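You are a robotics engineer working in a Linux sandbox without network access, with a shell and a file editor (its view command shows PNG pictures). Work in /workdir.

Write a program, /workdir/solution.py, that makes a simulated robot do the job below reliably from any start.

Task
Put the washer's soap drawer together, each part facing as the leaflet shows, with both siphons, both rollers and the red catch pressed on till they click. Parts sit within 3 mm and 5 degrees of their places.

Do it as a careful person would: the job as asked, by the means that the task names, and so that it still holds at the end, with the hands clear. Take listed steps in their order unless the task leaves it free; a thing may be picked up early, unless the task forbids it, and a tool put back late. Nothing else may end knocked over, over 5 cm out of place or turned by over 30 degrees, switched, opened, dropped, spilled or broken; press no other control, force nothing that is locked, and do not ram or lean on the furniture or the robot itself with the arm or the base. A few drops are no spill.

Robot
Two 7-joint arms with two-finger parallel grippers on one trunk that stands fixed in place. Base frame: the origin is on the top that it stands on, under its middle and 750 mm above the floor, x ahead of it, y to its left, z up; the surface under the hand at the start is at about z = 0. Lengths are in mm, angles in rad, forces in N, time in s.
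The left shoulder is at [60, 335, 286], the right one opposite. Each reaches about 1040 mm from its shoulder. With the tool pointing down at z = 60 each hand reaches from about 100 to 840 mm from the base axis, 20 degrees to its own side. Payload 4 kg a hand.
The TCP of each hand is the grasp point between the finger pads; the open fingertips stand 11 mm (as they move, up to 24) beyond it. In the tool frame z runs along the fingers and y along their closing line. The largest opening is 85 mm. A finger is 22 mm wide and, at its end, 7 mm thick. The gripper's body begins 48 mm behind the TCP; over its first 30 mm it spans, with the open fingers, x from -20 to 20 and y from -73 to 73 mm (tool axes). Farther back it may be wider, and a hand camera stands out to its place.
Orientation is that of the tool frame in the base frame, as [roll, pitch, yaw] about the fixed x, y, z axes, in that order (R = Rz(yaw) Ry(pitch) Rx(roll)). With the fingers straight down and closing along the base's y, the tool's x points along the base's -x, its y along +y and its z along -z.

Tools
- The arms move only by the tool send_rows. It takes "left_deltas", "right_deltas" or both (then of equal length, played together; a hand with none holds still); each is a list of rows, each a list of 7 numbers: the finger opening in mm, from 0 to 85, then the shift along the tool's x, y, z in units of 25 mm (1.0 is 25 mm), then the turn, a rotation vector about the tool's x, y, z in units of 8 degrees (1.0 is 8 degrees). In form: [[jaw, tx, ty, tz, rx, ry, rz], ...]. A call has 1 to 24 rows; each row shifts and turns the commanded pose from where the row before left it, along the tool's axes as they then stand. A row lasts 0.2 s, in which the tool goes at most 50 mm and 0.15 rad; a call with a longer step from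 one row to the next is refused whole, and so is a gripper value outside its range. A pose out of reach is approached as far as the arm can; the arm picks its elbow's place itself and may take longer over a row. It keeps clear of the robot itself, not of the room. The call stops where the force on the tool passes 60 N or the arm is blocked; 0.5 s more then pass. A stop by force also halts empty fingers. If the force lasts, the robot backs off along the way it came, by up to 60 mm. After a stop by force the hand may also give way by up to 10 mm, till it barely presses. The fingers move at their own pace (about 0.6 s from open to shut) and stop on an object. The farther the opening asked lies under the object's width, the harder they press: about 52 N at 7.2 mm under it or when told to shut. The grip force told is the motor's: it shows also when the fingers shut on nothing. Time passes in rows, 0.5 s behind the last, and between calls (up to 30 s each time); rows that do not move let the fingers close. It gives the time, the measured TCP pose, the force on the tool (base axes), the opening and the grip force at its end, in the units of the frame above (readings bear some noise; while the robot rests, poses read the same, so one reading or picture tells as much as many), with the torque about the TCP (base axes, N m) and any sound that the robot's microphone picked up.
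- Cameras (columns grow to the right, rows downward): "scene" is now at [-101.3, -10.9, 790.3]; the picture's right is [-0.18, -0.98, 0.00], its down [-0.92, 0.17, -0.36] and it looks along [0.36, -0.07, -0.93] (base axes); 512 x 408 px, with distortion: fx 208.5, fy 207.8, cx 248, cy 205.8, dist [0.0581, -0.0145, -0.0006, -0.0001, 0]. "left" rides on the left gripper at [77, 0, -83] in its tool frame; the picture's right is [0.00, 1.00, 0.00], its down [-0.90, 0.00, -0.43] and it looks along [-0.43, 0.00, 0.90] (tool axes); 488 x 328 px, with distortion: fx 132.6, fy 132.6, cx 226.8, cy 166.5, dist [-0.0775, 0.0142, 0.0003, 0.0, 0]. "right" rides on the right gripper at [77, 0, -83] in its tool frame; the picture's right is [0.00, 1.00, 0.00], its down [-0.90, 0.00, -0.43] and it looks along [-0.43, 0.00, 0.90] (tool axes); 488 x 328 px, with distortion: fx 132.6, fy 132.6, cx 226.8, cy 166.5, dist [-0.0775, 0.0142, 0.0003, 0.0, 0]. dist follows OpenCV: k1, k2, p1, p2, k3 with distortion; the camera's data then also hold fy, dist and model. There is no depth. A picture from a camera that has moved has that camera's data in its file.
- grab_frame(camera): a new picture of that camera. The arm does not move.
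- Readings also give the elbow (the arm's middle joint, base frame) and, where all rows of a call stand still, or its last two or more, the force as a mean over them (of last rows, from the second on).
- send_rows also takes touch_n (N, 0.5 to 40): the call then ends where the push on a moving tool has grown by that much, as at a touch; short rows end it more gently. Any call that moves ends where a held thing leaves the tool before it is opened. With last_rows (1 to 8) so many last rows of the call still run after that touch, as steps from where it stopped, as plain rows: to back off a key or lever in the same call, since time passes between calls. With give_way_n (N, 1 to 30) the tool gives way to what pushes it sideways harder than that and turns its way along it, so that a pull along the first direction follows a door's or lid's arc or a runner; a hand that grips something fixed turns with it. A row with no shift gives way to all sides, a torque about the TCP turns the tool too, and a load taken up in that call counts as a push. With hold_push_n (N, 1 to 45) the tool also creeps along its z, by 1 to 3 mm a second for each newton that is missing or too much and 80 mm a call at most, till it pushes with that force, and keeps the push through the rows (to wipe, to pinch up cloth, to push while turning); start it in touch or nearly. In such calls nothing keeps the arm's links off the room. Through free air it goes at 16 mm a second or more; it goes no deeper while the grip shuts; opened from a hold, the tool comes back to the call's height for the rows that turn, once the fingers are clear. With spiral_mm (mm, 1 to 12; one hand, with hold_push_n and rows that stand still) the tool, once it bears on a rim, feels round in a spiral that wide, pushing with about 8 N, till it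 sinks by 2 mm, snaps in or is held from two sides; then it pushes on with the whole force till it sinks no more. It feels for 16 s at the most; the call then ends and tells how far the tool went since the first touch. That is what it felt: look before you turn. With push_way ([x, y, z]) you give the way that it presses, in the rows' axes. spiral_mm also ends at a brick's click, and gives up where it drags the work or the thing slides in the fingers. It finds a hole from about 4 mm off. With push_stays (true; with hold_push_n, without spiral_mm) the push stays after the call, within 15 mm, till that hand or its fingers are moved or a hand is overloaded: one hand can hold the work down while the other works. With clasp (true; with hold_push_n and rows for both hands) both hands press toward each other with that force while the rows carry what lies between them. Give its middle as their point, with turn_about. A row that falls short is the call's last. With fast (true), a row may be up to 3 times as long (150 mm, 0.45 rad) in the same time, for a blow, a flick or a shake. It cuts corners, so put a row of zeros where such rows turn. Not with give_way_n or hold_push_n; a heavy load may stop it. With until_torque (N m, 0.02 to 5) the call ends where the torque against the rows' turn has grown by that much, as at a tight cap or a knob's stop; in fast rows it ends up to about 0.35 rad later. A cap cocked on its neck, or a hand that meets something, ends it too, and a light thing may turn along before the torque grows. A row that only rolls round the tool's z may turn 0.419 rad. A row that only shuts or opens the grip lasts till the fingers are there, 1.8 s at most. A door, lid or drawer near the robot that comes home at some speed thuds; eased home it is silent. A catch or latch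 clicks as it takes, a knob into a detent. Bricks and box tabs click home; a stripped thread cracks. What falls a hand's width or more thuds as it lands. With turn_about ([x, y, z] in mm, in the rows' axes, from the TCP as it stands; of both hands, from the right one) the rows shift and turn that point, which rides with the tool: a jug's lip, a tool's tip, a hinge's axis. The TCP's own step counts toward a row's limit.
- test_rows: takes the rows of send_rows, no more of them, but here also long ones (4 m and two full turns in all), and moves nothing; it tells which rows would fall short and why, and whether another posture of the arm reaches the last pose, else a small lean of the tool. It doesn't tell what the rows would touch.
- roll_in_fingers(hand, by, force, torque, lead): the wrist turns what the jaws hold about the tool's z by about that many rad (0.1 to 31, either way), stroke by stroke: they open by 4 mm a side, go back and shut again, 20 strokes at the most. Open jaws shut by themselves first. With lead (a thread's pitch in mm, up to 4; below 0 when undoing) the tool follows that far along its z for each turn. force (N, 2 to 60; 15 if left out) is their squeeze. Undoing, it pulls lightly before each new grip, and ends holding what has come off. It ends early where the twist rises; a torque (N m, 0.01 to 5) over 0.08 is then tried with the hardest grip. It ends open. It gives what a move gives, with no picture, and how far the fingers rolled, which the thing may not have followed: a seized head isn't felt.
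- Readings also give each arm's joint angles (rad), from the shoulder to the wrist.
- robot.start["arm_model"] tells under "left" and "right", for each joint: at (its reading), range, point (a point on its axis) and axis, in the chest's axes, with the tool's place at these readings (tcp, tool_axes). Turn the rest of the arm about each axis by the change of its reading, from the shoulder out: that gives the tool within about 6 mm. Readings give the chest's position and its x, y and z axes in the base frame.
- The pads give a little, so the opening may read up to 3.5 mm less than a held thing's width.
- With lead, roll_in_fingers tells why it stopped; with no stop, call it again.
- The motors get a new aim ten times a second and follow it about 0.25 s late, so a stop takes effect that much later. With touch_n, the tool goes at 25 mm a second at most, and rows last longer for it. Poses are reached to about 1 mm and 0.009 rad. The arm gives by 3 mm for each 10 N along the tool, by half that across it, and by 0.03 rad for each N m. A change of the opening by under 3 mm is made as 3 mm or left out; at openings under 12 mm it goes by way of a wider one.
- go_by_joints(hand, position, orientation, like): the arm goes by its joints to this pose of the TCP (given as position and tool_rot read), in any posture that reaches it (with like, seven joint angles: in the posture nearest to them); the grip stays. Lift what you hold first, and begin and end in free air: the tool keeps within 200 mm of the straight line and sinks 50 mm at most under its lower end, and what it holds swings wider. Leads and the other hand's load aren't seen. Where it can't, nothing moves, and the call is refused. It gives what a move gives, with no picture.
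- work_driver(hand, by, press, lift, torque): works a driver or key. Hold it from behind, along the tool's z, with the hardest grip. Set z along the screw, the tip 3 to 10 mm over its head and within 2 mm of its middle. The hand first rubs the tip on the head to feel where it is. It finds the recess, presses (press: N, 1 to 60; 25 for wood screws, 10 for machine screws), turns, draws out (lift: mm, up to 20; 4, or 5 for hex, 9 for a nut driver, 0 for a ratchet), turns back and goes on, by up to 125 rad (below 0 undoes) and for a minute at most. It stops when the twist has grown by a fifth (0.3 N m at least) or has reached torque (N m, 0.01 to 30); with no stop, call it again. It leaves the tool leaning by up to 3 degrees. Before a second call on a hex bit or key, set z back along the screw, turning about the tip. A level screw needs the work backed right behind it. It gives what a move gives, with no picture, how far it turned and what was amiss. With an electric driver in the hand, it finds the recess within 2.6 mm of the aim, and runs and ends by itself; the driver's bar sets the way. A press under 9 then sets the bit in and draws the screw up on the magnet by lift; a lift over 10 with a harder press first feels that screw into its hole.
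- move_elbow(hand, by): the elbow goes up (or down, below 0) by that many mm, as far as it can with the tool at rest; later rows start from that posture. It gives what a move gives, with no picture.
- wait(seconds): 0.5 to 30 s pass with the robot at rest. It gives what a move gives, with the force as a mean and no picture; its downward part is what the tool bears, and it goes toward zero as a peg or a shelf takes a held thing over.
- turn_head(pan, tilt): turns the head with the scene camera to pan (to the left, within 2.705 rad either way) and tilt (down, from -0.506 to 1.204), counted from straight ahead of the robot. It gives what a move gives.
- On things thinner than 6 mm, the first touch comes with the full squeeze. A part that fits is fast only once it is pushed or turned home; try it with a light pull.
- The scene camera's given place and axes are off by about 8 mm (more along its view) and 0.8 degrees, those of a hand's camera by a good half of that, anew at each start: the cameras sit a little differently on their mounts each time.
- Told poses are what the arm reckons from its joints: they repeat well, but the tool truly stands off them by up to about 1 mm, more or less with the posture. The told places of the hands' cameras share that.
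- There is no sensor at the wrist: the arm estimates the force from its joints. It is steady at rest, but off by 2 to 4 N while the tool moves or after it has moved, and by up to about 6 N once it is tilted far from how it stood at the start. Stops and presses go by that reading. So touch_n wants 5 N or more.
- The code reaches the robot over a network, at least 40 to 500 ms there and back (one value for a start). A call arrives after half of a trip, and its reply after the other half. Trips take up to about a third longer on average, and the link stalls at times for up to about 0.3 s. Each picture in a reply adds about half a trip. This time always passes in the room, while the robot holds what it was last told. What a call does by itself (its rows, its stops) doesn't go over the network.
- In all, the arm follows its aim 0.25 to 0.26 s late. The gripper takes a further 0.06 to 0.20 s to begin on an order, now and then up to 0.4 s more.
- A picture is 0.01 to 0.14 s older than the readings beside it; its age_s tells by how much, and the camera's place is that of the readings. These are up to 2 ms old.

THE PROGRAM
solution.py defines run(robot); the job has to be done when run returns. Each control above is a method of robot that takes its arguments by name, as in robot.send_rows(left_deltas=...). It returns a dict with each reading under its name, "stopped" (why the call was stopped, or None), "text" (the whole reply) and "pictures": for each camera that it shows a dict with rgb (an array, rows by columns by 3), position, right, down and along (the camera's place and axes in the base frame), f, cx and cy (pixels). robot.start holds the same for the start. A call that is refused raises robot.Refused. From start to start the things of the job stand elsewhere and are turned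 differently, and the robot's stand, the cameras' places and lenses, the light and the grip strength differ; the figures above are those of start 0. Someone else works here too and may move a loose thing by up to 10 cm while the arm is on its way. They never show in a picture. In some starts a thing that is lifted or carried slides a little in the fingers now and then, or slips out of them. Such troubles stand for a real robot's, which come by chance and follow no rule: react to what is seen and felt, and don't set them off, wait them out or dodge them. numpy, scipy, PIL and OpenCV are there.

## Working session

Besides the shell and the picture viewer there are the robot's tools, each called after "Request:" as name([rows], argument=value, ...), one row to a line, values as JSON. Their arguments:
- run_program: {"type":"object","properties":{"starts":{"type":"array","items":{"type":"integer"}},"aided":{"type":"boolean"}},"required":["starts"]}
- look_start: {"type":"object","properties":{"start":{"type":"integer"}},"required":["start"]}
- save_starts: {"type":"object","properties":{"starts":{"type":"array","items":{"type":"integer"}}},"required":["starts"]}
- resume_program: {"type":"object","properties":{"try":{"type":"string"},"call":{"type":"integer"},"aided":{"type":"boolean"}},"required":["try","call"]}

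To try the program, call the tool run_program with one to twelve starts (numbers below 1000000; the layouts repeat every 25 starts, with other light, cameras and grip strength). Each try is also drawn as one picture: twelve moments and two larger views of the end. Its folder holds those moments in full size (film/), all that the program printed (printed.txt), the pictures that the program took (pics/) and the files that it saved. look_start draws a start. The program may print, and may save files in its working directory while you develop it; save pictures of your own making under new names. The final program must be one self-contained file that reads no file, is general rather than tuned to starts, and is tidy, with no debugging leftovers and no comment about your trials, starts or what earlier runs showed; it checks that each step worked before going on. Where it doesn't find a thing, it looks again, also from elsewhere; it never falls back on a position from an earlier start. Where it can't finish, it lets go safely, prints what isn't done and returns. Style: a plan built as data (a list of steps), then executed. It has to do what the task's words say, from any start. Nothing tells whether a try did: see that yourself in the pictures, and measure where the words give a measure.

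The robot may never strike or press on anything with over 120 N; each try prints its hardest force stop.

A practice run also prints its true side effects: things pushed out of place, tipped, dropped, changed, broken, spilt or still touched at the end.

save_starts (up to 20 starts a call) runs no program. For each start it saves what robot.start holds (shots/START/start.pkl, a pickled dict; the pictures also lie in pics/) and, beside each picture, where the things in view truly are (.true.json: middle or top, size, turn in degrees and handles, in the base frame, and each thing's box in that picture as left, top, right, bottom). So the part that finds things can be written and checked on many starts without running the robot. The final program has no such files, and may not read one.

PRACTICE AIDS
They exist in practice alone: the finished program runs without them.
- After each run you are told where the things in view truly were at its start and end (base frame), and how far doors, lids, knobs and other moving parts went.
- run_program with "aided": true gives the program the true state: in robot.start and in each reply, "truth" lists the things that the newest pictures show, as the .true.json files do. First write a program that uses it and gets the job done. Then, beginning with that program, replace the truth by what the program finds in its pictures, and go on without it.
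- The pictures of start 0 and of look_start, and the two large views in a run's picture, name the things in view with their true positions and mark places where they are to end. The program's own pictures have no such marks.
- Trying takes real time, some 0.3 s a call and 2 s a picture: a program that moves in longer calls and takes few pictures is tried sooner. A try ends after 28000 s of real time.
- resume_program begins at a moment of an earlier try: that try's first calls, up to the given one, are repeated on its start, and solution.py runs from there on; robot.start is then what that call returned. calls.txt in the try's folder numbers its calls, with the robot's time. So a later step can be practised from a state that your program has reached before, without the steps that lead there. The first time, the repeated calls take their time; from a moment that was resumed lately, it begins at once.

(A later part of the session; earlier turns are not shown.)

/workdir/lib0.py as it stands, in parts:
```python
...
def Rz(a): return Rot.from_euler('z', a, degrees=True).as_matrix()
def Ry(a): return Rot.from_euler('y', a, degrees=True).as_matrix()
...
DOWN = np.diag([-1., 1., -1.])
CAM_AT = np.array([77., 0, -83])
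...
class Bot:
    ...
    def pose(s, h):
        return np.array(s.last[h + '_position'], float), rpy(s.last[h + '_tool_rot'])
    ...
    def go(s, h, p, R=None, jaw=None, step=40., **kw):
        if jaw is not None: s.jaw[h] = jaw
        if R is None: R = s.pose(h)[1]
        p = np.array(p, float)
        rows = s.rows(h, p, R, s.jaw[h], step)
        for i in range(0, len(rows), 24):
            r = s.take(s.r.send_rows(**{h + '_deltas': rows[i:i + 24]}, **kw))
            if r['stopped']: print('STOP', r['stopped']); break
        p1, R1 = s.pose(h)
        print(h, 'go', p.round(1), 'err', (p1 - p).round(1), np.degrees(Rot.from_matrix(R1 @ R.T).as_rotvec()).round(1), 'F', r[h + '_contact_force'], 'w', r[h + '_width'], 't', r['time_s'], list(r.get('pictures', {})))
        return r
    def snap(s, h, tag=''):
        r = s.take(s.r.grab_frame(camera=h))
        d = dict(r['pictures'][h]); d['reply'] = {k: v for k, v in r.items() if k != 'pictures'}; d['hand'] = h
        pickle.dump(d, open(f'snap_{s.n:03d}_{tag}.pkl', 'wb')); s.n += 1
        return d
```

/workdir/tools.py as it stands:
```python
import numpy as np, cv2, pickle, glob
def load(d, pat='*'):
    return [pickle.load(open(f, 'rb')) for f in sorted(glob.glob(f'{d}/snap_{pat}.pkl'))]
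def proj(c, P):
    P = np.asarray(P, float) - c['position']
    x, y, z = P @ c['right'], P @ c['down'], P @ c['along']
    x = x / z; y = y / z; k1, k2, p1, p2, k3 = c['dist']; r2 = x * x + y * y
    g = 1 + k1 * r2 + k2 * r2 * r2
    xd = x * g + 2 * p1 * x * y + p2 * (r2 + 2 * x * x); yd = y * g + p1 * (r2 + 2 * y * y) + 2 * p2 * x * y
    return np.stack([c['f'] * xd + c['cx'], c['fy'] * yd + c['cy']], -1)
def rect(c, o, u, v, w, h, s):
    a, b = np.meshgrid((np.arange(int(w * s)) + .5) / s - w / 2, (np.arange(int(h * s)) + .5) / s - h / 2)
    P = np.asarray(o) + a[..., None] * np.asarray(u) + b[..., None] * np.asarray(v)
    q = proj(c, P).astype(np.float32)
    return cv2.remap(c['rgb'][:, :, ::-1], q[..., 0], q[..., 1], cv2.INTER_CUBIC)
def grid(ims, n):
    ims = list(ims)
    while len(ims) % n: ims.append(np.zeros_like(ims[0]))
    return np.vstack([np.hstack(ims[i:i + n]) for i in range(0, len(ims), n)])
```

View /workdir/v/a.png

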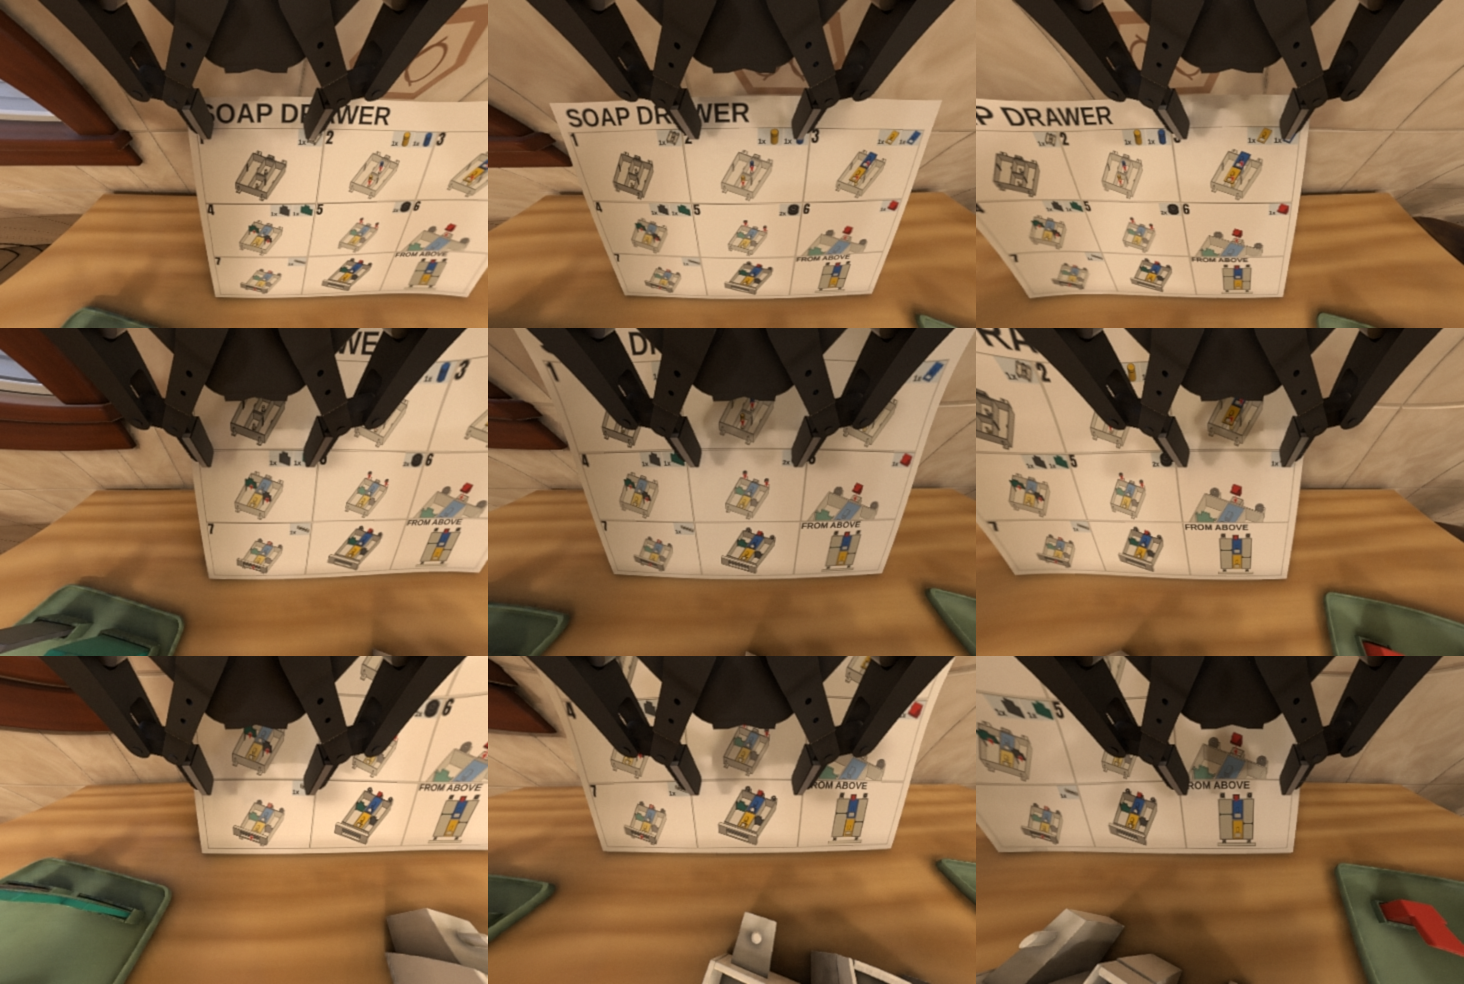

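View /workdir/runs/004_start0/film.png

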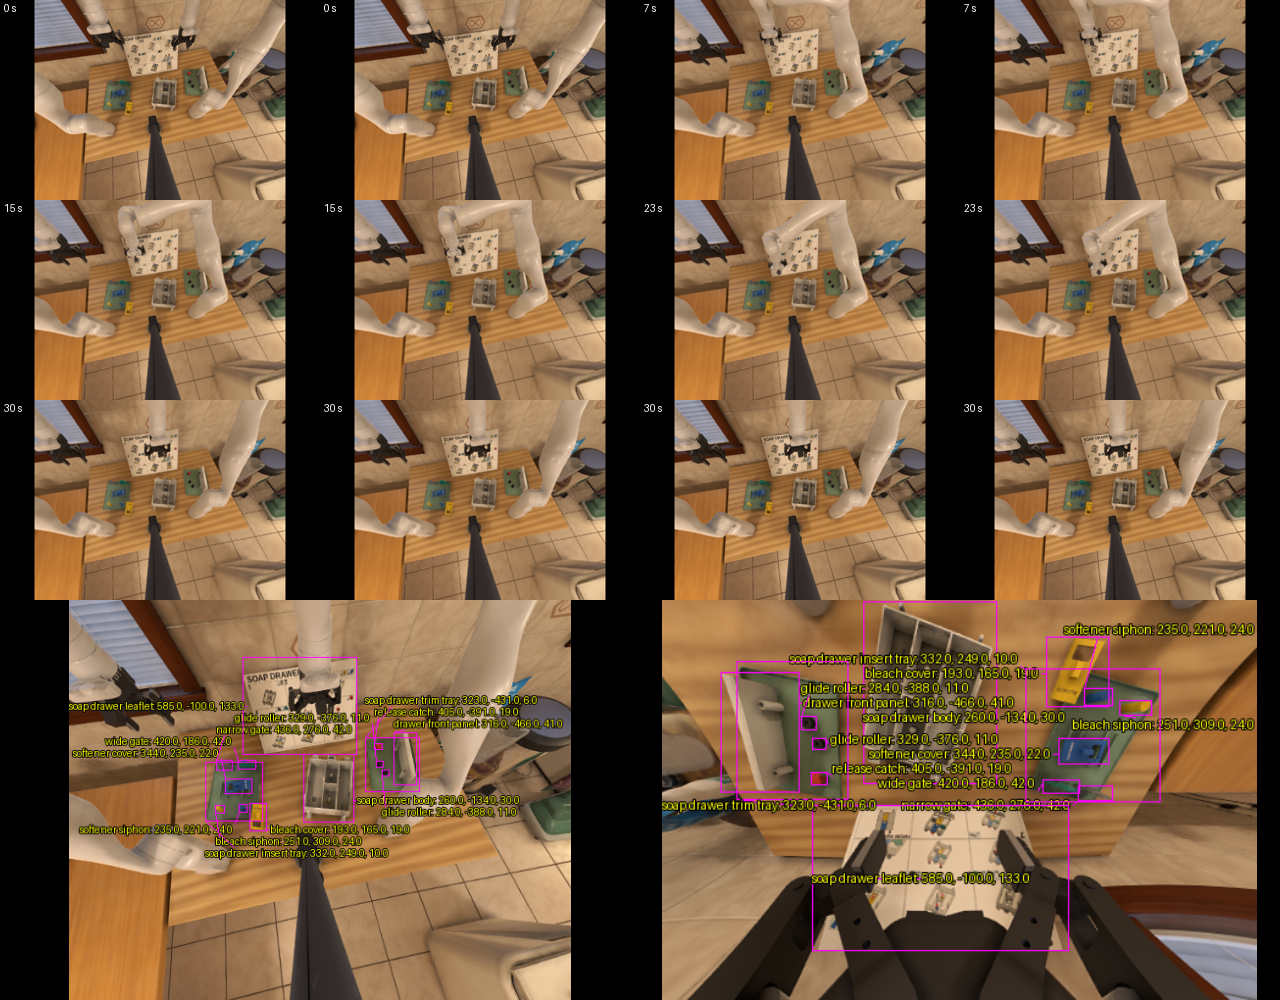

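```bash
cd /workdir; cat > main.py <<'E'
def run(robot):
    b = Bot(robot)
    b.go('left', [350, 400, 330])
    n = np.array([-0.81, 0, 0.59]); up = np.array([0.59, 0, 0.81]); c = np.array([585, -100, 133.])
    b.go('right', [380, -100, 300], Rz(90) @ DOWN)
    R = Ry(-32) @ Rz(179) @ DOWN
    b.go('right', [380, -100, 300], R)
    for v in (72, -20, -108):
        for y in (135, 0, -135):
            q = c + up * (v + 20) + [0, y, 0] + n * 82
            p = q - R @ CAM_AT
            p[2] = max(p[2], 45)
            if v < -100: p = p + [8, 0, 0]
            b.go('right', p, R)
            b.snap('right', 'leaf')
    b.go('right', p + [0, 0, 200], R)
E
cat lib0.py main.py > solution.py
```

```text
(no output)
```

Request:
run_program(starts=[20])

```text
start 20: the program ran to its end; ended at 19 s after 22 calls; force stops 0; side effects: none; picture: runs/005_start20/film.png
truly, at the start (base frame, mm): soap drawer body middle [353.0, -35.0, 30.0], turned 174.0 degrees; softener cover middle [367.0, 354.0, 22.0], turned -94.0 degrees; bleach cover middle [353.0, 244.0, 22.0], turned 37.0 degrees; wide gate middle [458.0, 255.0, 42.0], turned -94.0 degrees; narrow gate middle [465.0, 347.0, 42.0], turned -94.0 degrees; drawer front panel middle [381.0, -438.0, 41.0], turned 1.0 degrees; softener siphon middle [271.0, 270.0, 24.0], turned -94.0 degrees; bleach siphon middle [277.0, 360.0, 24.0], turned -94.0 degrees; glide roller middle [282.0, -386.0, 11.0], turned -60.0 degrees; glide roller middle [375.0, -347.0, 11.0], turned -89.0 degrees; release catch middle [452.0, -346.0, 19.0], turned -89.0 degrees; soap drawer leaflet middle [629.0, -88.0, 133.0], turned -90.0 degrees; soap drawer trim tray middle [380.0, -402.0, 6.0], turned -89.0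 degrees; soap drawer insert tray middle [364.0, 309.0, 10.0], turned -94.0 degrees
truly, at the end (base frame, mm): soap drawer body middle [353.0, -35.0, 30.0], turned 174.0 degrees; softener cover middle [367.0, 354.0, 22.0], turned -94.0 degrees; bleach cover middle [353.0, 244.0, 22.0], turned 37.0 degrees; wide gate middle [458.0, 255.0, 42.0], turned -94.0 degrees; narrow gate middle [465.0, 347.0, 42.0], turned -94.0 degrees; drawer front panel middle [381.0, -438.0, 41.0], turned 1.0 degrees; softener siphon middle [271.0, 270.0, 24.0], turned -94.0 degrees; bleach siphon middle [277.0, 360.0, 24.0], turned -94.0 degrees; glide roller middle [282.0, -386.0, 11.0], turned -60.0 degrees; glide roller middle [375.0, -347.0, 11.0], turned -89.0 degrees; release catch middle [452.0, -346.0, 19.0], turned -89.0 degrees; soap drawer leaflet middle [629.0, -88.0, 133.0], turned -90.0 degrees; soap drawer insert tray middle [364.0, 309.0, 10.0], turned -94.0 degrees; soap drawer trim tray middle [380.0, -402.0, 6.0], turned -89.0 degrees
left go [350. 400. 330.] err [0.2 0.3 0.2] [-0.2 -0.1 -0. ] F [0.8, -1.8, -1.2] w 85.2 t 3.7 []
right go [ 380. -100.  300.] err [-0.1  0.4 -0.1] [-0.  -0.1 -0. ] F [0.2, 0.8, 0.6] w 85.2 t 6.8 []
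right go [ 380. -100.  300.] err [-0.9 -0.2 -1.1] [ 22.6  22.7 -78.6] F [0.5, 2.0, 0.1] w 85.2 t 7.8 []
right go [551.6  36.3 144.7] err [-172.4 -135.9  153.2] [ 22.4  22.8 -78.1] F [-0.8, 0.3, 1.6] w 85.2 t 8.7 []
right go [551.6 -98.7 144.7] err [-172.4   -0.6  152.3] [ 22.6  22.4 -77.7] F [0.3, 1.1, -0.1] w 85.2 t 9.8 []
right go [ 551.6 -233.7  144.7] err [-172.5  134.1  150.8] [ 22.5  22.5 -77.7] F [0.2, 1.3, -0.4] w 85.2 t 11.0 []
right go [497.3  36.3  70.2] err [-118.2 -134.8  223.3] [ 22.7  22.1 -77.1] F [-0.4, 0.8, 2.2] w 85.2 t 12.1 []
right go [497.3 -98.7  70.2] err [-118.2   -0.   221.3] [ 22.5  22.2 -76.6] F [-0.1, 1.2, 0.9] w 85.2 t 13.2 []
right go [ 497.3 -233.7   70.2] err [-118.4  134.1  219.4] [ 22.8  21.8 -76.1] F [-0.3, 1.1, 1.0] w 85.2 t 14.4 []
right go [453.4  36.3  45. ] err [ -75.6 -134.   241.4] [ 22.9  21.4 -75.4] F [0.4, 0.0, 0.7] w 85.2 t 15.5 []
right go [453.4 -98.7  45. ] err [-75.2   1.1 239.4] [ 22.4  21.3 -75.2] F [-0.4, 0.4, 1.3] w 85.2 t 16.6 []
right go [ 453.4 -233.7   45. ] err [-75.6 134.8 237.2] [ 22.7  20.9 -74.5] F [-1.4, 0.9, 2.5] w 85.2 t 17.7 []
right go [ 453.4 -233.7  245. ] err [-76.5 133.8  36. ] [ 22.7  20.9 -74.5] F [0.2, 1.1, 0.7] w 85.2 t 18.9 []
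```

```bash
cd /workdir; sed -i 's/Rz(90)/Rz(-90)/; s/Rz(179)/Rz(-179)/' main.py; cat lib0.py main.py > solution.py
```

```text
(no output)
```

Request:
run_program(starts=[0], aided=true)

```text
start 0: the program ran to its end; ended at 34 s after 22 calls; force stops 0; side effects: none; picture: runs/006_start0/film.png
truly, at the start (base frame, mm): soap drawer body middle [260.0, -134.0, 30.0], turned -107.0 degrees; softener cover middle [344.0, 235.0, 22.0], turned 180.0 degrees; bleach cover middle [193.0, 165.0, 19.0], turned -103.0 degrees; wide gate middle [420.0, 186.0, 42.0], turned -100.0 degrees; narrow gate middle [436.0, 276.0, 42.0], turned -100.0 degrees; drawer front panel middle [316.0, -466.0, 41.0], turned -11.0 degrees; softener siphon middle [235.0, 221.0, 24.0], turned -100.0 degrees; bleach siphon middle [251.0, 309.0, 24.0], turned -100.0 degrees; glide roller middle [284.0, -388.0, 11.0], turned -5.0 degrees; glide roller middle [329.0, -376.0, 11.0], turned -101.0 degrees; release catch middle [405.0, -391.0, 19.0], turned -101.0 degrees; soap drawer leaflet middle [585.0, -100.0, 133.0], turned -90.0 degrees; soap drawer trim tray middle [323.0, -431.0, 6.0], turned -101.0 degrees; soap drawer insert tray middle [332.0, 249.0, 10.0], turned -100.0 degrees
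truly, at the end (base frame, mm): soap drawer body middle [260.0, -134.0, 30.0], turned -107.0 degrees; softener cover middle [344.0, 235.0, 22.0], turned 180.0 degrees; bleach cover middle [193.0, 165.0, 19.0], turned -103.0 degrees; wide gate middle [420.0, 186.0, 42.0], turned -100.0 degrees; narrow gate middle [436.0, 276.0, 42.0], turned -100.0 degrees; drawer front panel middle [316.0, -466.0, 41.0], turned -11.0 degrees; softener siphon middle [235.0, 221.0, 24.0], turned -100.0 degrees; bleach siphon middle [251.0, 309.0, 24.0], turned -100.0 degrees; glide roller middle [284.0, -388.0, 11.0], turned -5.0 degrees; glide roller middle [329.0, -376.0, 11.0], turned -101.0 degrees; release catch middle [405.0, -391.0, 19.0], turned -101.0 degrees; soap drawer leaflet middle [586.0, -100.0, 133.0], turned -90.0 degrees; soap drawer trim tray middle [323.0, -431.0, 6.0], turned -101.0 degrees; soap drawer insert tray middle [332.0, 249.0, 10.0], turned -100.0 degrees
left go [350. 400. 330.] err [-0.7  1.4  0. ] [-0.2 -0.2 -0. ] F [-1.7, -0.4, 0.1] w 85.2 t 3.7 []
right go [ 380. -100.  300.] err [0.1 0.1 0.7] [-0.1 -0.  -0.2] F [1.5, -0.6, 0.4] w 85.2 t 6.8 []
right go [ 380. -100.  300.] err [-0.5  0.2 -0.5] [0.4 0.  0.1] F [0.2, 1.4, 3.0] w 85.2 t 10.1 []
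right go [551.6  33.7 144.7] err [ 0.6 -0.6 -0. ] [-0.2  0.  -0.1] F [-0.1, 0.3, 3.7] w 85.2 t 12.3 []
right go [ 551.6 -101.3  144.7] err [0.1 0.4 0.3] [ 0.1 -0.1  0.1] F [0.2, 1.0, 1.8] w 85.2 t 14.2 []
right go [ 551.6 -236.3  144.7] err [-0.5 -1.   0.5] [ 0.2 -0.1  0.3] F [0.8, -0.2, 1.9] w 85.2 t 16.0 []
right go [497.3  33.7  70.2] err [ 1.2 -0.1 -2. ] [-0.4  0.3 -0.5] F [-0.4, 0.3, 2.5] w 85.2 t 18.9 []
right go [ 497.3 -101.3   70.2] err [ 0.6  0.2 -0.4] [ 0.2 -0.1  0.3] F [-1.0, 0.9, 2.8] w 85.2 t 20.9 []
right go [ 497.3 -236.3   70.2] err [ 0.7 -0.8  1.2] [ 0.1 -0.2  0.2] F [0.7, -0.4, 2.9] w 85.2 t 22.7 []
right go [453.4  33.7  45. ] err [ 0.9 -0.6 -1.3] [-0.3  0.1 -0.3] F [1.2, 1.0, 3.6] w 85.2 t 25.8 []
right go [ 453.4 -101.3   45. ] err [-0.1  1.3 -0.6] [ 0.2 -0.1  0.3] F [0.0, 1.2, 3.0] w 85.2 t 28.4 []
right go [ 453.4 -236.3   45. ] err [-0.6 -0.6  0.4] [ 0.1 -0.1 -0.2] F [-0.3, 1.6, 3.0] w 85.2 t 30.1 []
right go [ 453.4 -236.3  245. ] err [0.7 1.  0. ] [-0.3  0.2 -0.2] F [0.9, -0.9, 2.7] w 85.2 t 33.5 []
```

```bash
cd /workdir; python3 - <<'E'
from tools import *
S=load('runs/006_start0')
n = np.array([-0.81, 0, 0.59]); up = np.array([0.59, 0, 0.81]); c = np.array([585, -100, 133.])
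ims=[]
i=0
for v in (72, -20, -108):
  for y in (135,0,-135):
    ims.append(rect(S[i],c+up*v+[0,y,0],[0,-1,0],-up,140,110,4)); i+=1
cv2.imwrite('v/a.png',grid(ims,3))
E
```

```text
(no output)
```

View /workdir/v/a.png

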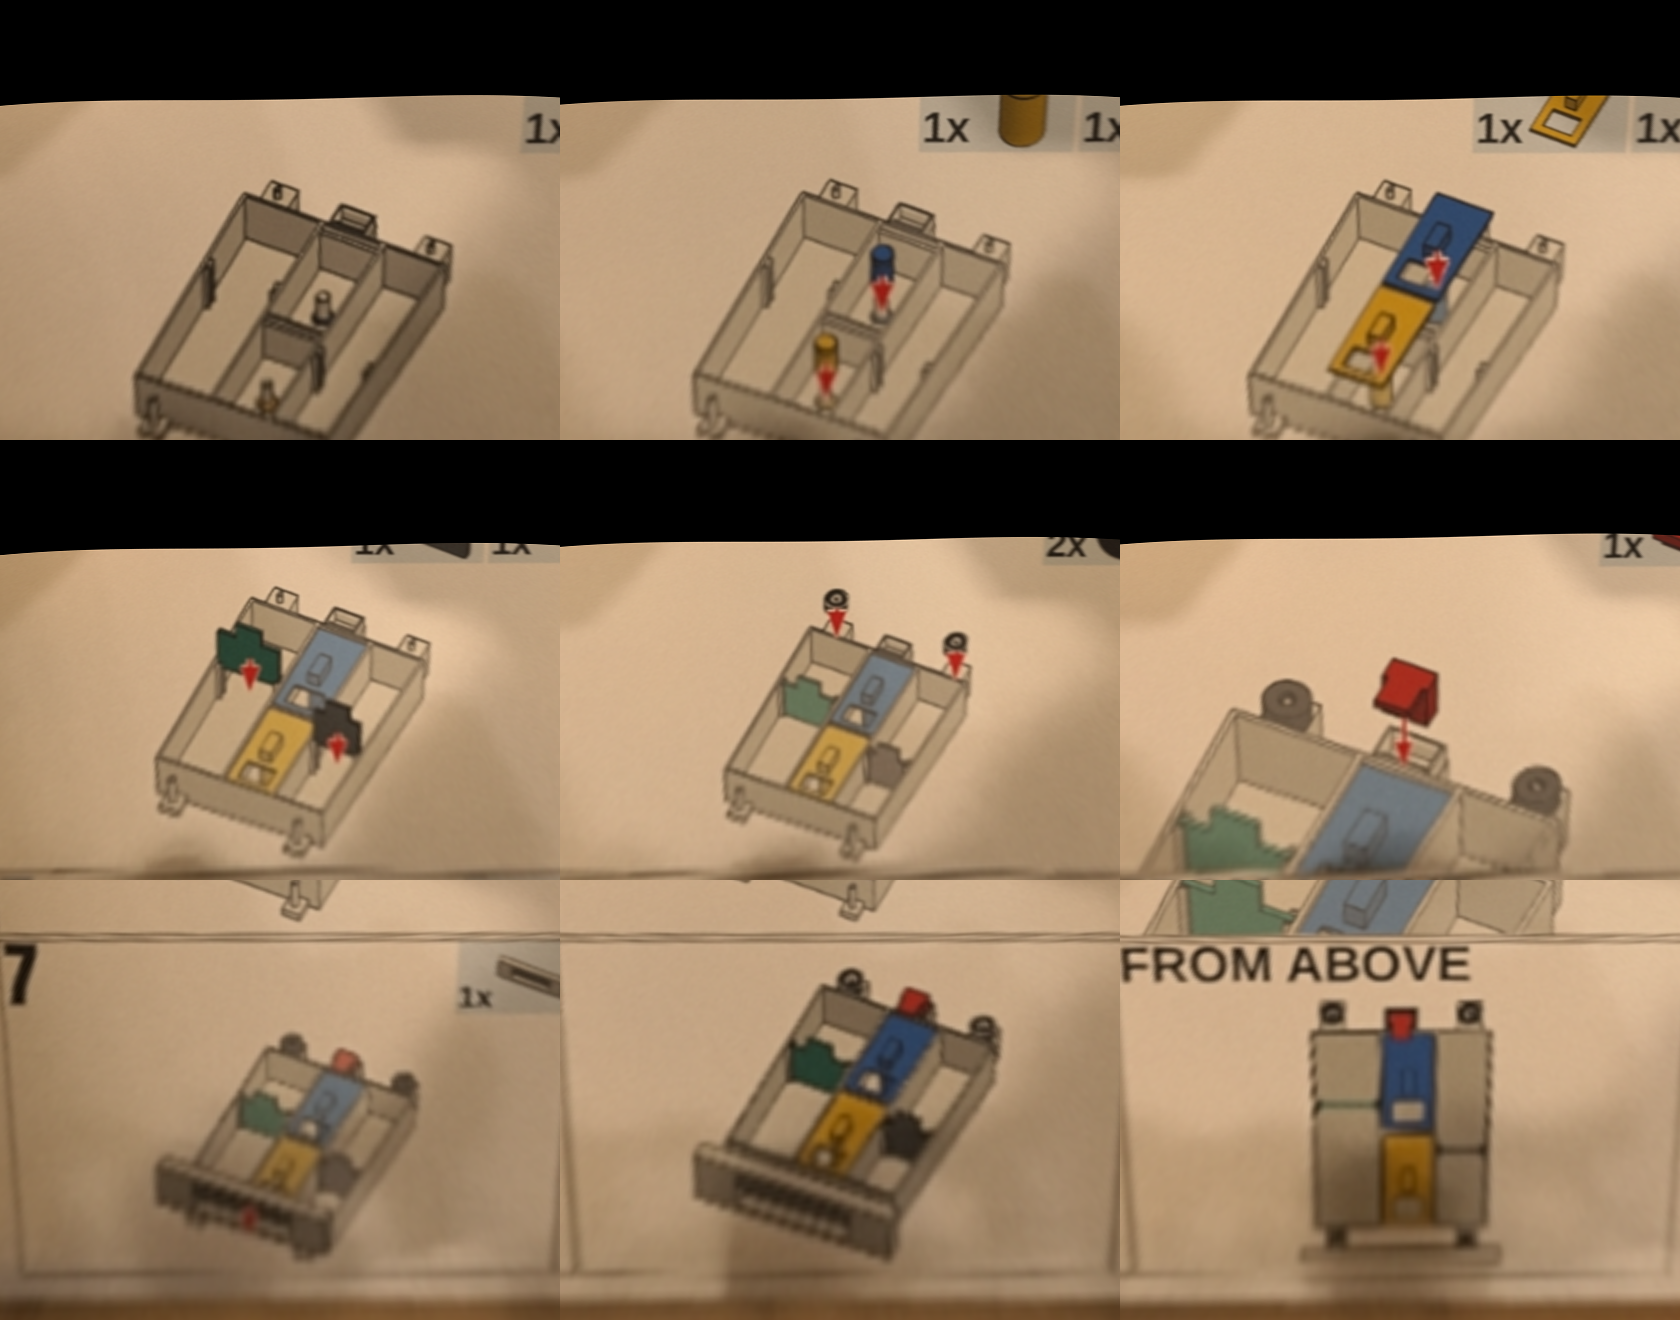

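```bash
cd /workdir; python3 - <<'E'
from tools import *
ims=[]
for s in range(25):
    d=pickle.load(open(f'/workdir/shots/{s}/start.pkl','rb'))
    o=[]
    for h in('left','right'):
        im=d['pictures'][h]['rgb']; g=cv2.cvtColor(im,cv2.COLOR_RGB2GRAY).astype(np.float32)
        a=np.hypot(cv2.Sobel(g,-1,1,0,ksize=1),cv2.Sobel(g,-1,0,1,ksize=1))
        G=cv2.GaussianBlur(g,(0,0),2); b=np.hypot(cv2.Sobel(G,-1,1,0,ksize=1),cv2.Sobel(G,-1,0,1,ksize=1))
        m=b>np.percentile(b,98)
        nz=(g-cv2.GaussianBlur(g,(0,0),1.5))[290:320,200:250].std()
        o.append(f'{h} sharp {np.percentile(a[m],90)/np.percentile(b[m],90):.2f} noise {nz:.2f} mean {im[:150].mean((0,1)).round()} grip {im[290:320,200:250].mean((0,1)).round()}')
    print(s,*o)
    if s in (1,2,4,7,9,13,16,18,21): 
        im=d['pictures']['left']['rgb'][:,:,::-1].copy(); cv2.putText(im,str(s),(5,30),0,1,(0,255,0),2); ims.append(im)
cv2.imwrite('v/a.png',grid(ims,3))
E
```

```text
0 left sharp 2.18 noise 0.84 mean [124.  92.  56.] grip [45. 36. 29.] right sharp 2.35 noise 1.08 mean [118.  93.  61.] grip [34. 26. 20.]
1 left sharp 3.17 noise 0.70 mean [106.  79.  48.] grip [41. 33. 24.] right sharp 2.24 noise 2.02 mean [91. 72. 48.] grip [28. 21. 15.]
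2 left sharp 2.68 noise 2.05 mean [135. 113.  77.] grip [44. 36. 26.] right sharp 2.61 noise 1.61 mean [123. 100.  71.] grip [31. 23. 16.]
3 left sharp 2.43 noise 0.81 mean [86. 66. 44.] grip [29. 23. 18.] right sharp 2.48 noise 0.74 mean [110.  92.  64.] grip [36. 29. 21.]
4 left sharp 2.80 noise 1.92 mean [111.  88.  59.] grip [40. 33. 25.] right sharp 2.52 noise 1.33 mean [91. 74. 49.] grip [24. 19. 12.]
5 left sharp 1.90 noise 1.03 mean [125.  99.  67.] grip [48. 40. 31.] right sharp 2.53 noise 0.63 mean [110.  91.  65.] grip [35. 30. 24.]
6 left sharp 1.93 noise 0.74 mean [137. 108.  74.] grip [42. 34. 26.] right sharp 2.94 noise 0.75 mean [101.  82.  57.] grip [34. 26. 17.]
7 left sharp 2.44 noise 1.71 mean [121.  91.  55.] grip [45. 37. 29.] right sharp 3.26 noise 7.80 mean [127. 100.  67.] grip [57. 45. 35.]
8 left sharp 2.89 noise 1.73 mean [142.  85.  48.] grip [50. 29. 16.] right sharp 2.46 noise 1.21 mean [88. 69. 44.] grip [25. 20. 13.]
9 left sharp 2.36 noise 0.79 mean [114.  90.  58.] grip [39. 32. 23.] right sharp 1.90 noise 1.56 mean [97. 77. 52.] grip [39. 31. 22.]
10 left sharp 2.38 noise 0.97 mean [106.  79.  51.] grip [40. 32. 23.] right sharp 2.64 noise 1.33 mean [104.  84.  58.] grip [37. 30. 22.]
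11 left sharp 2.50 noise 1.07 mean [133.  99.  60.] grip [44. 35. 25.] right sharp 2.60 noise 0.88 mean [113.  84.  52.] grip [43. 33. 23.]
12 left sharp 2.39 noise 1.15 mean [138. 122.  86.] grip [37. 30. 20.] right sharp 2.42 noise 2.06 mean [115.  95.  64.] grip [35. 27. 17.]
13 left sharp 2.66 noise 0.67 mean [124. 102.  74.] grip [28. 23. 18.] right sharp 2.36 noise 1.36 mean [153. 120.  85.] grip [28. 21. 14.]
14 left sharp 2.26 noise 1.12 mean [100.  83.  56.] grip [35. 27. 18.] right sharp 2.74 noise 2.00 mean [93. 75. 51.] grip [25. 17. 10.]
15 left sharp 2.19 noise 0.77 mean [120.  88.  55.] grip [44. 35. 29.] right sharp 2.47 noise 1.65 mean [107.  85.  58.] grip [37. 29. 23.]
16 left sharp 2.78 noise 1.68 mean [116.  95.  63.] grip [24. 18. 11.] right sharp 2.25 noise 1.00 mean [93. 81. 58.] grip [29. 25. 17.]
17 left sharp 2.23 noise 1.33 mean [96. 71. 43.] grip [28. 23. 17.] right sharp 2.53 noise 0.60 mean [96. 78. 51.] grip [34. 27. 20.]
18 left sharp 2.21 noise 2.03 mean [112. 101.  74.] grip [25. 20. 12.] right sharp 2.02 noise 1.07 mean [109.  93.  65.] grip [37. 31. 21.]
19 left sharp 2.26 noise 1.12 mean [122. 105.  71.] grip [45. 38. 29.] right sharp 2.84 noise 0.72 mean [109.  93.  64.] grip [40. 33. 24.]
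20 left sharp 1.79 noise 1.00 mean [132. 103.  61.] grip [38. 29. 18.] right sharp 2.35 noise 2.24 mean [130. 106.  72.] grip [39. 30. 21.]
21 left sharp 2.44 noise 1.56 mean [142. 103.  60.] grip [44. 33. 23.] right sharp 2.39 noise 2.69 mean [129. 103.  64.] grip [38. 31. 23.]
22 left sharp 1.96 noise 1.14 mean [113.  83.  50.] grip [38. 30. 23.] right sharp 2.35 noise 0.86 mean [115.  90.  58.] grip [39. 33. 26.]
23 left sharp 2.49 noise 0.74 mean [146. 110.  70.] grip [54. 45. 36.] right sharp 2.28 noise 1.41 mean [135. 106.  67.] grip [39. 33. 25.]
24 left sharp 3.09 noise 1.24 mean [120. 101.  74.] grip [38. 31. 24.] right sharp 2.93 noise 0.66 mean [106.  86.  62.] grip [45. 37. 28.]
```

View /workdir/v/a.png

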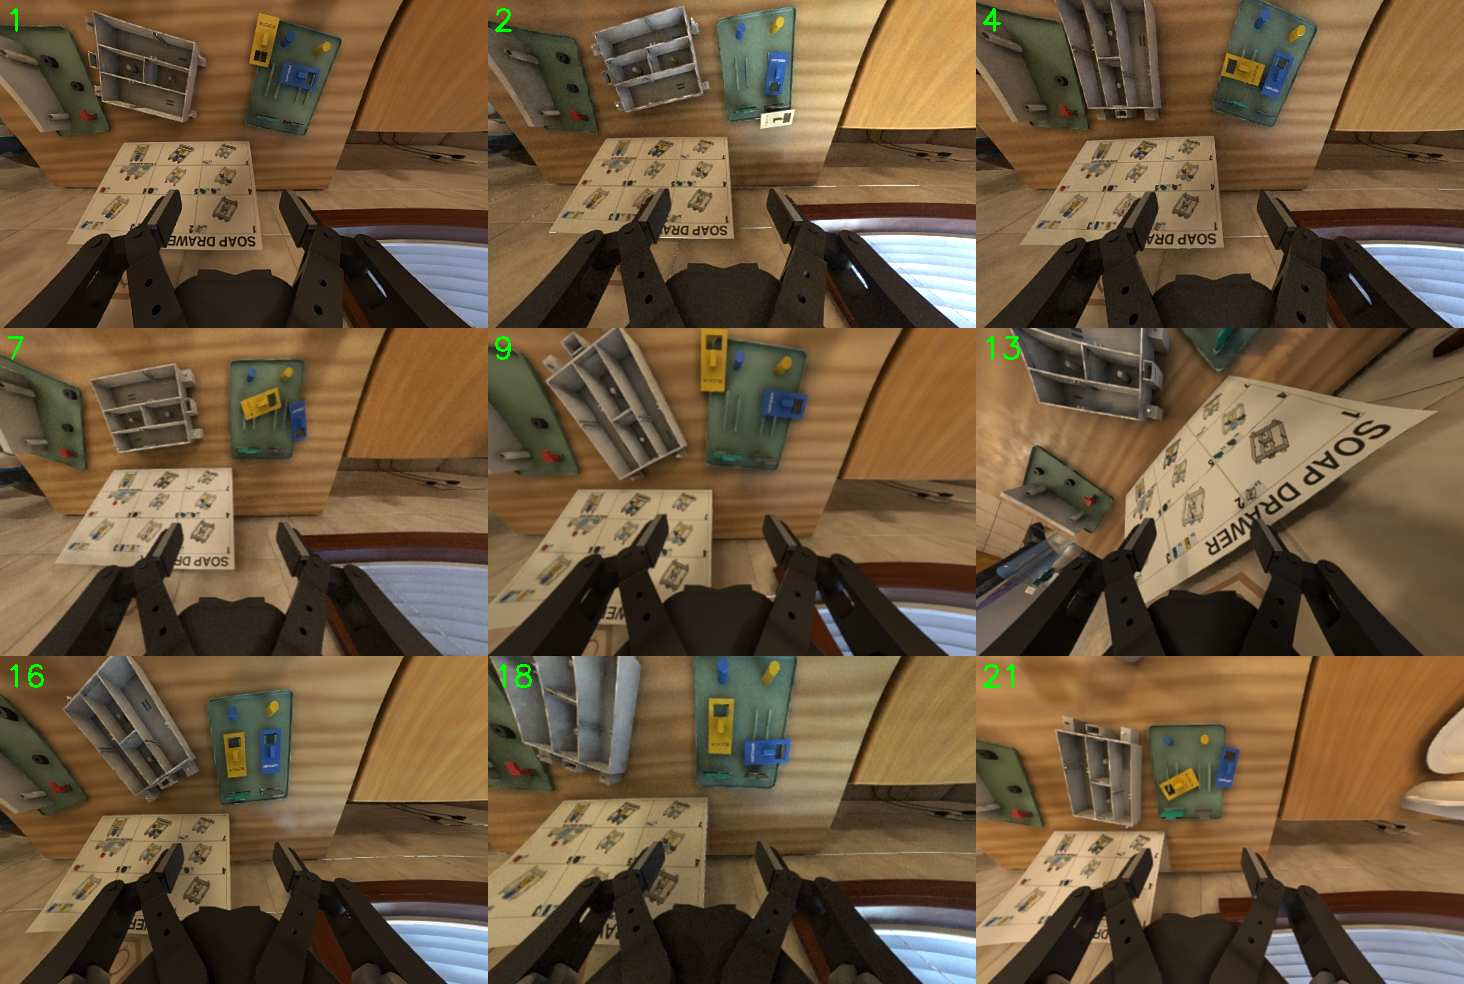

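```bash
cd /workdir; cat >> lib0.py <<'E'
    def turnto(s, h, p, yaw, tilt=0, jaw=None):
        y0 = s.__dict__.setdefault('yaw', {}).get(h, 0)
        n = int(np.ceil(abs(yaw - y0) / 120)) or 1
        p0 = s.pose(h)[0]
        for i in range(1, n + 1):
            s.go(h, p0 + (np.array(p) - p0) * i / n, Rz(y0 + (yaw - y0) * i / n) @ Ry(-tilt * (i == n)) @ DOWN, jaw)
        s.yaw[h] = yaw
def truth(robot):
    T = {}
    for t in robot.start['truth']:
        n = t['name'] + ('2' if t['name'] in T else '')
        if 'yaw' in t: T[n] = (np.array(t['centre']), t['yaw'])
    return T
E
sed -i "s/print(h, 'go'/if np.linalg.norm(p1 - p) > 3 or getattr(s, 'loud', 0): print(h, 'go'/" lib0.py
cat > main.py <<'E'
def run(robot):
    b = Bot(robot); T = truth(robot)
    b.go('right', [300, -560, 330])
    c, yaw = T['soap drawer body']; c = c * [1, 1, 0]; B = Rz(yaw); h = 'left'
    b.turnto(h, c + [0, 0, 200], 10)
    # look direction relative to the body
    for d in (180, 270, 0, 90):
        a = (yaw + d + 30) % 360 - 30
        u = Rz(a) @ [1., 0, 0]; w = Rz(a) @ [0, 1., 0]
        half = 125 if d in (90, 270) else 90
        b.turnto(h, c + [0, 0, 170], a); b.snap(h, f'b{d}')
        for k in ((-60, 50, 150) if d in (90, 270) else (-10, 100)):
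            for l in ((-45, 45) if d in (90, 270) else (-95, 0, 95)):
                b.turnto(h, c + u * k + w * l + [0, 0, 85], a); b.snap(h, f'b{d}')
        if d in (90, 270):
            for l in (-70, 0, 70):
                b.turnto(h, c - u * (half - 35) + w * l + [0, 0, 90], a, 35); b.snap(h, f'b{d}t')
        b.turnto(h, c + [0, 0, 170], a)
    r = robot.test_rows(left_deltas=[[85, 0, 0, 0, 0, 0, -20], [85, 20, 0, 0, 0, 0, 0]])
    print({k: v for k, v in r.items() if k != 'truth'})
    r = robot.test_rows(left_deltas=[[85, 0, 0, 0, 0, 0, 20], [85, 2, 0, 0, 0, 0, 0]])
    print({k: v for k, v in r.items() if k != 'truth'})
E
cat lib0.py main.py > solution.py
```

```text
(no output)
```

Request:
run_program(starts=[1], aided=true)

```text
start 1: the program ran to its end; ended at 78 s after 76 calls; force stops 0; side effects: none; picture: runs/007_start1/film.png
truly, at the start (base frame, mm): soap drawer body middle [308.0, -125.0, 30.0], turned 164.0 degrees; softener cover middle [307.0, 274.0, 22.0], turned 171.0 degrees; bleach cover middle [234.0, 170.0, 21.0], turned 80.0 degrees; wide gate middle [417.0, 190.0, 42.0], turned -100.0 degrees; narrow gate middle [433.0, 280.0, 42.0], turned -100.0 degrees; drawer front panel middle [334.0, -446.0, 41.0], turned 5.0 degrees; softener siphon middle [232.0, 225.0, 24.0], turned -100.0 degrees; bleach siphon middle [248.0, 313.0, 24.0], turned -100.0 degrees; glide roller middle [265.0, -403.0, 11.0], turned 27.0 degrees; glide roller middle [322.0, -356.0, 11.0], turned -85.0 degrees; release catch middle [399.0, -350.0, 19.0], turned -85.0 degrees; soap drawer leaflet middle [589.0, -59.0, 133.0], turned -90.0 degrees; soap drawer trim tray middle [331.0, -410.0, 6.0], turned -85.0 degrees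; soap drawer insert tray middle [328.0, 253.0, 10.0], turned -100.0 degrees
truly, at the end (base frame, mm): soap drawer body middle [308.0, -125.0, 30.0], turned 164.0 degrees; softener cover middle [307.0, 274.0, 22.0], turned 171.0 degrees; bleach cover middle [234.0, 170.0, 21.0], turned 80.0 degrees; wide gate middle [417.0, 190.0, 42.0], turned -100.0 degrees; drawer front panel middle [334.0, -446.0, 41.0], turned 5.0 degrees; softener siphon middle [232.0, 225.0, 24.0], turned -100.0 degrees; glide roller middle [265.0, -403.0, 11.0], turned 27.0 degrees; glide roller middle [322.0, -356.0, 11.0], turned -85.0 degrees; release catch middle [399.0, -350.0, 19.0], turned -85.0 degrees; soap drawer leaflet middle [589.0, -59.0, 133.0], turned -90.0 degrees; soap drawer trim tray middle [331.0, -410.0, 6.0], turned -85.0 degrees; spray bottle trigger middle [450.0, -749.0, 97.0], turned to -0.0 degrees (shut 0.0, open 20.0); soap drawer insert tray middle [328.0, 253.0, 10.0], turned -100.0 degrees
truly, parts that move: spray bottle trigger turns from 0 (shut) to 20 (open) degrees: -0 at the start, -0 to -0 on the way, -0 at the end
left go [ 350.5 -230.8   90. ] err [-4.1 27.  -1.6] [-3.5  0.9  0.1] F [-3.4, -0.9, 1.3] w 85.1 t 34.8 []
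left go [ 283.2 -211.5   90. ] err [10.3  2.7 -0.4] [-0.7 -0.2 -0.1] F [-1.1, -1.8, -1.1] w 85.1 t 36.2 []
{'stopped': None, 'text': 'left hand would fall short: row 1, 2 (row 1: joint 6, 7 at its end (1 is at the shoulder); short by 1.0 mm and 1.152 rad; no clear posture reaches the last pose from here)', 'left hand would fall short': 'row 1, 2 (row 1: joint 6, 7 at its end (1 is at the shoulder); short by 1.0 mm and 1.152 rad; no clear posture reaches the last pose from here)', 'pictures': {}}
{'stopped': None, 'text': 'every row is in reach', 'every row is in reach': '', 'pictures': {}}
```

```bash
cd /workdir; python3 - <<'E'
from tools import *
S=load('runs/007_start1')
print(len(S))
ims=[]
for i,s in enumerate(S):
    im=s['rgb'][:240,:,::-1].copy(); cv2.putText(im,str(i),(5,25),0,.8,(0,255,0),2); ims.append(im)
cv2.imwrite('v/a.png',grid([ims[i] for i in (0,2,5,7,8,11,13,14,15,16,17,19,22,24,25,28,29,30)],3))
E
```

```text
34
```

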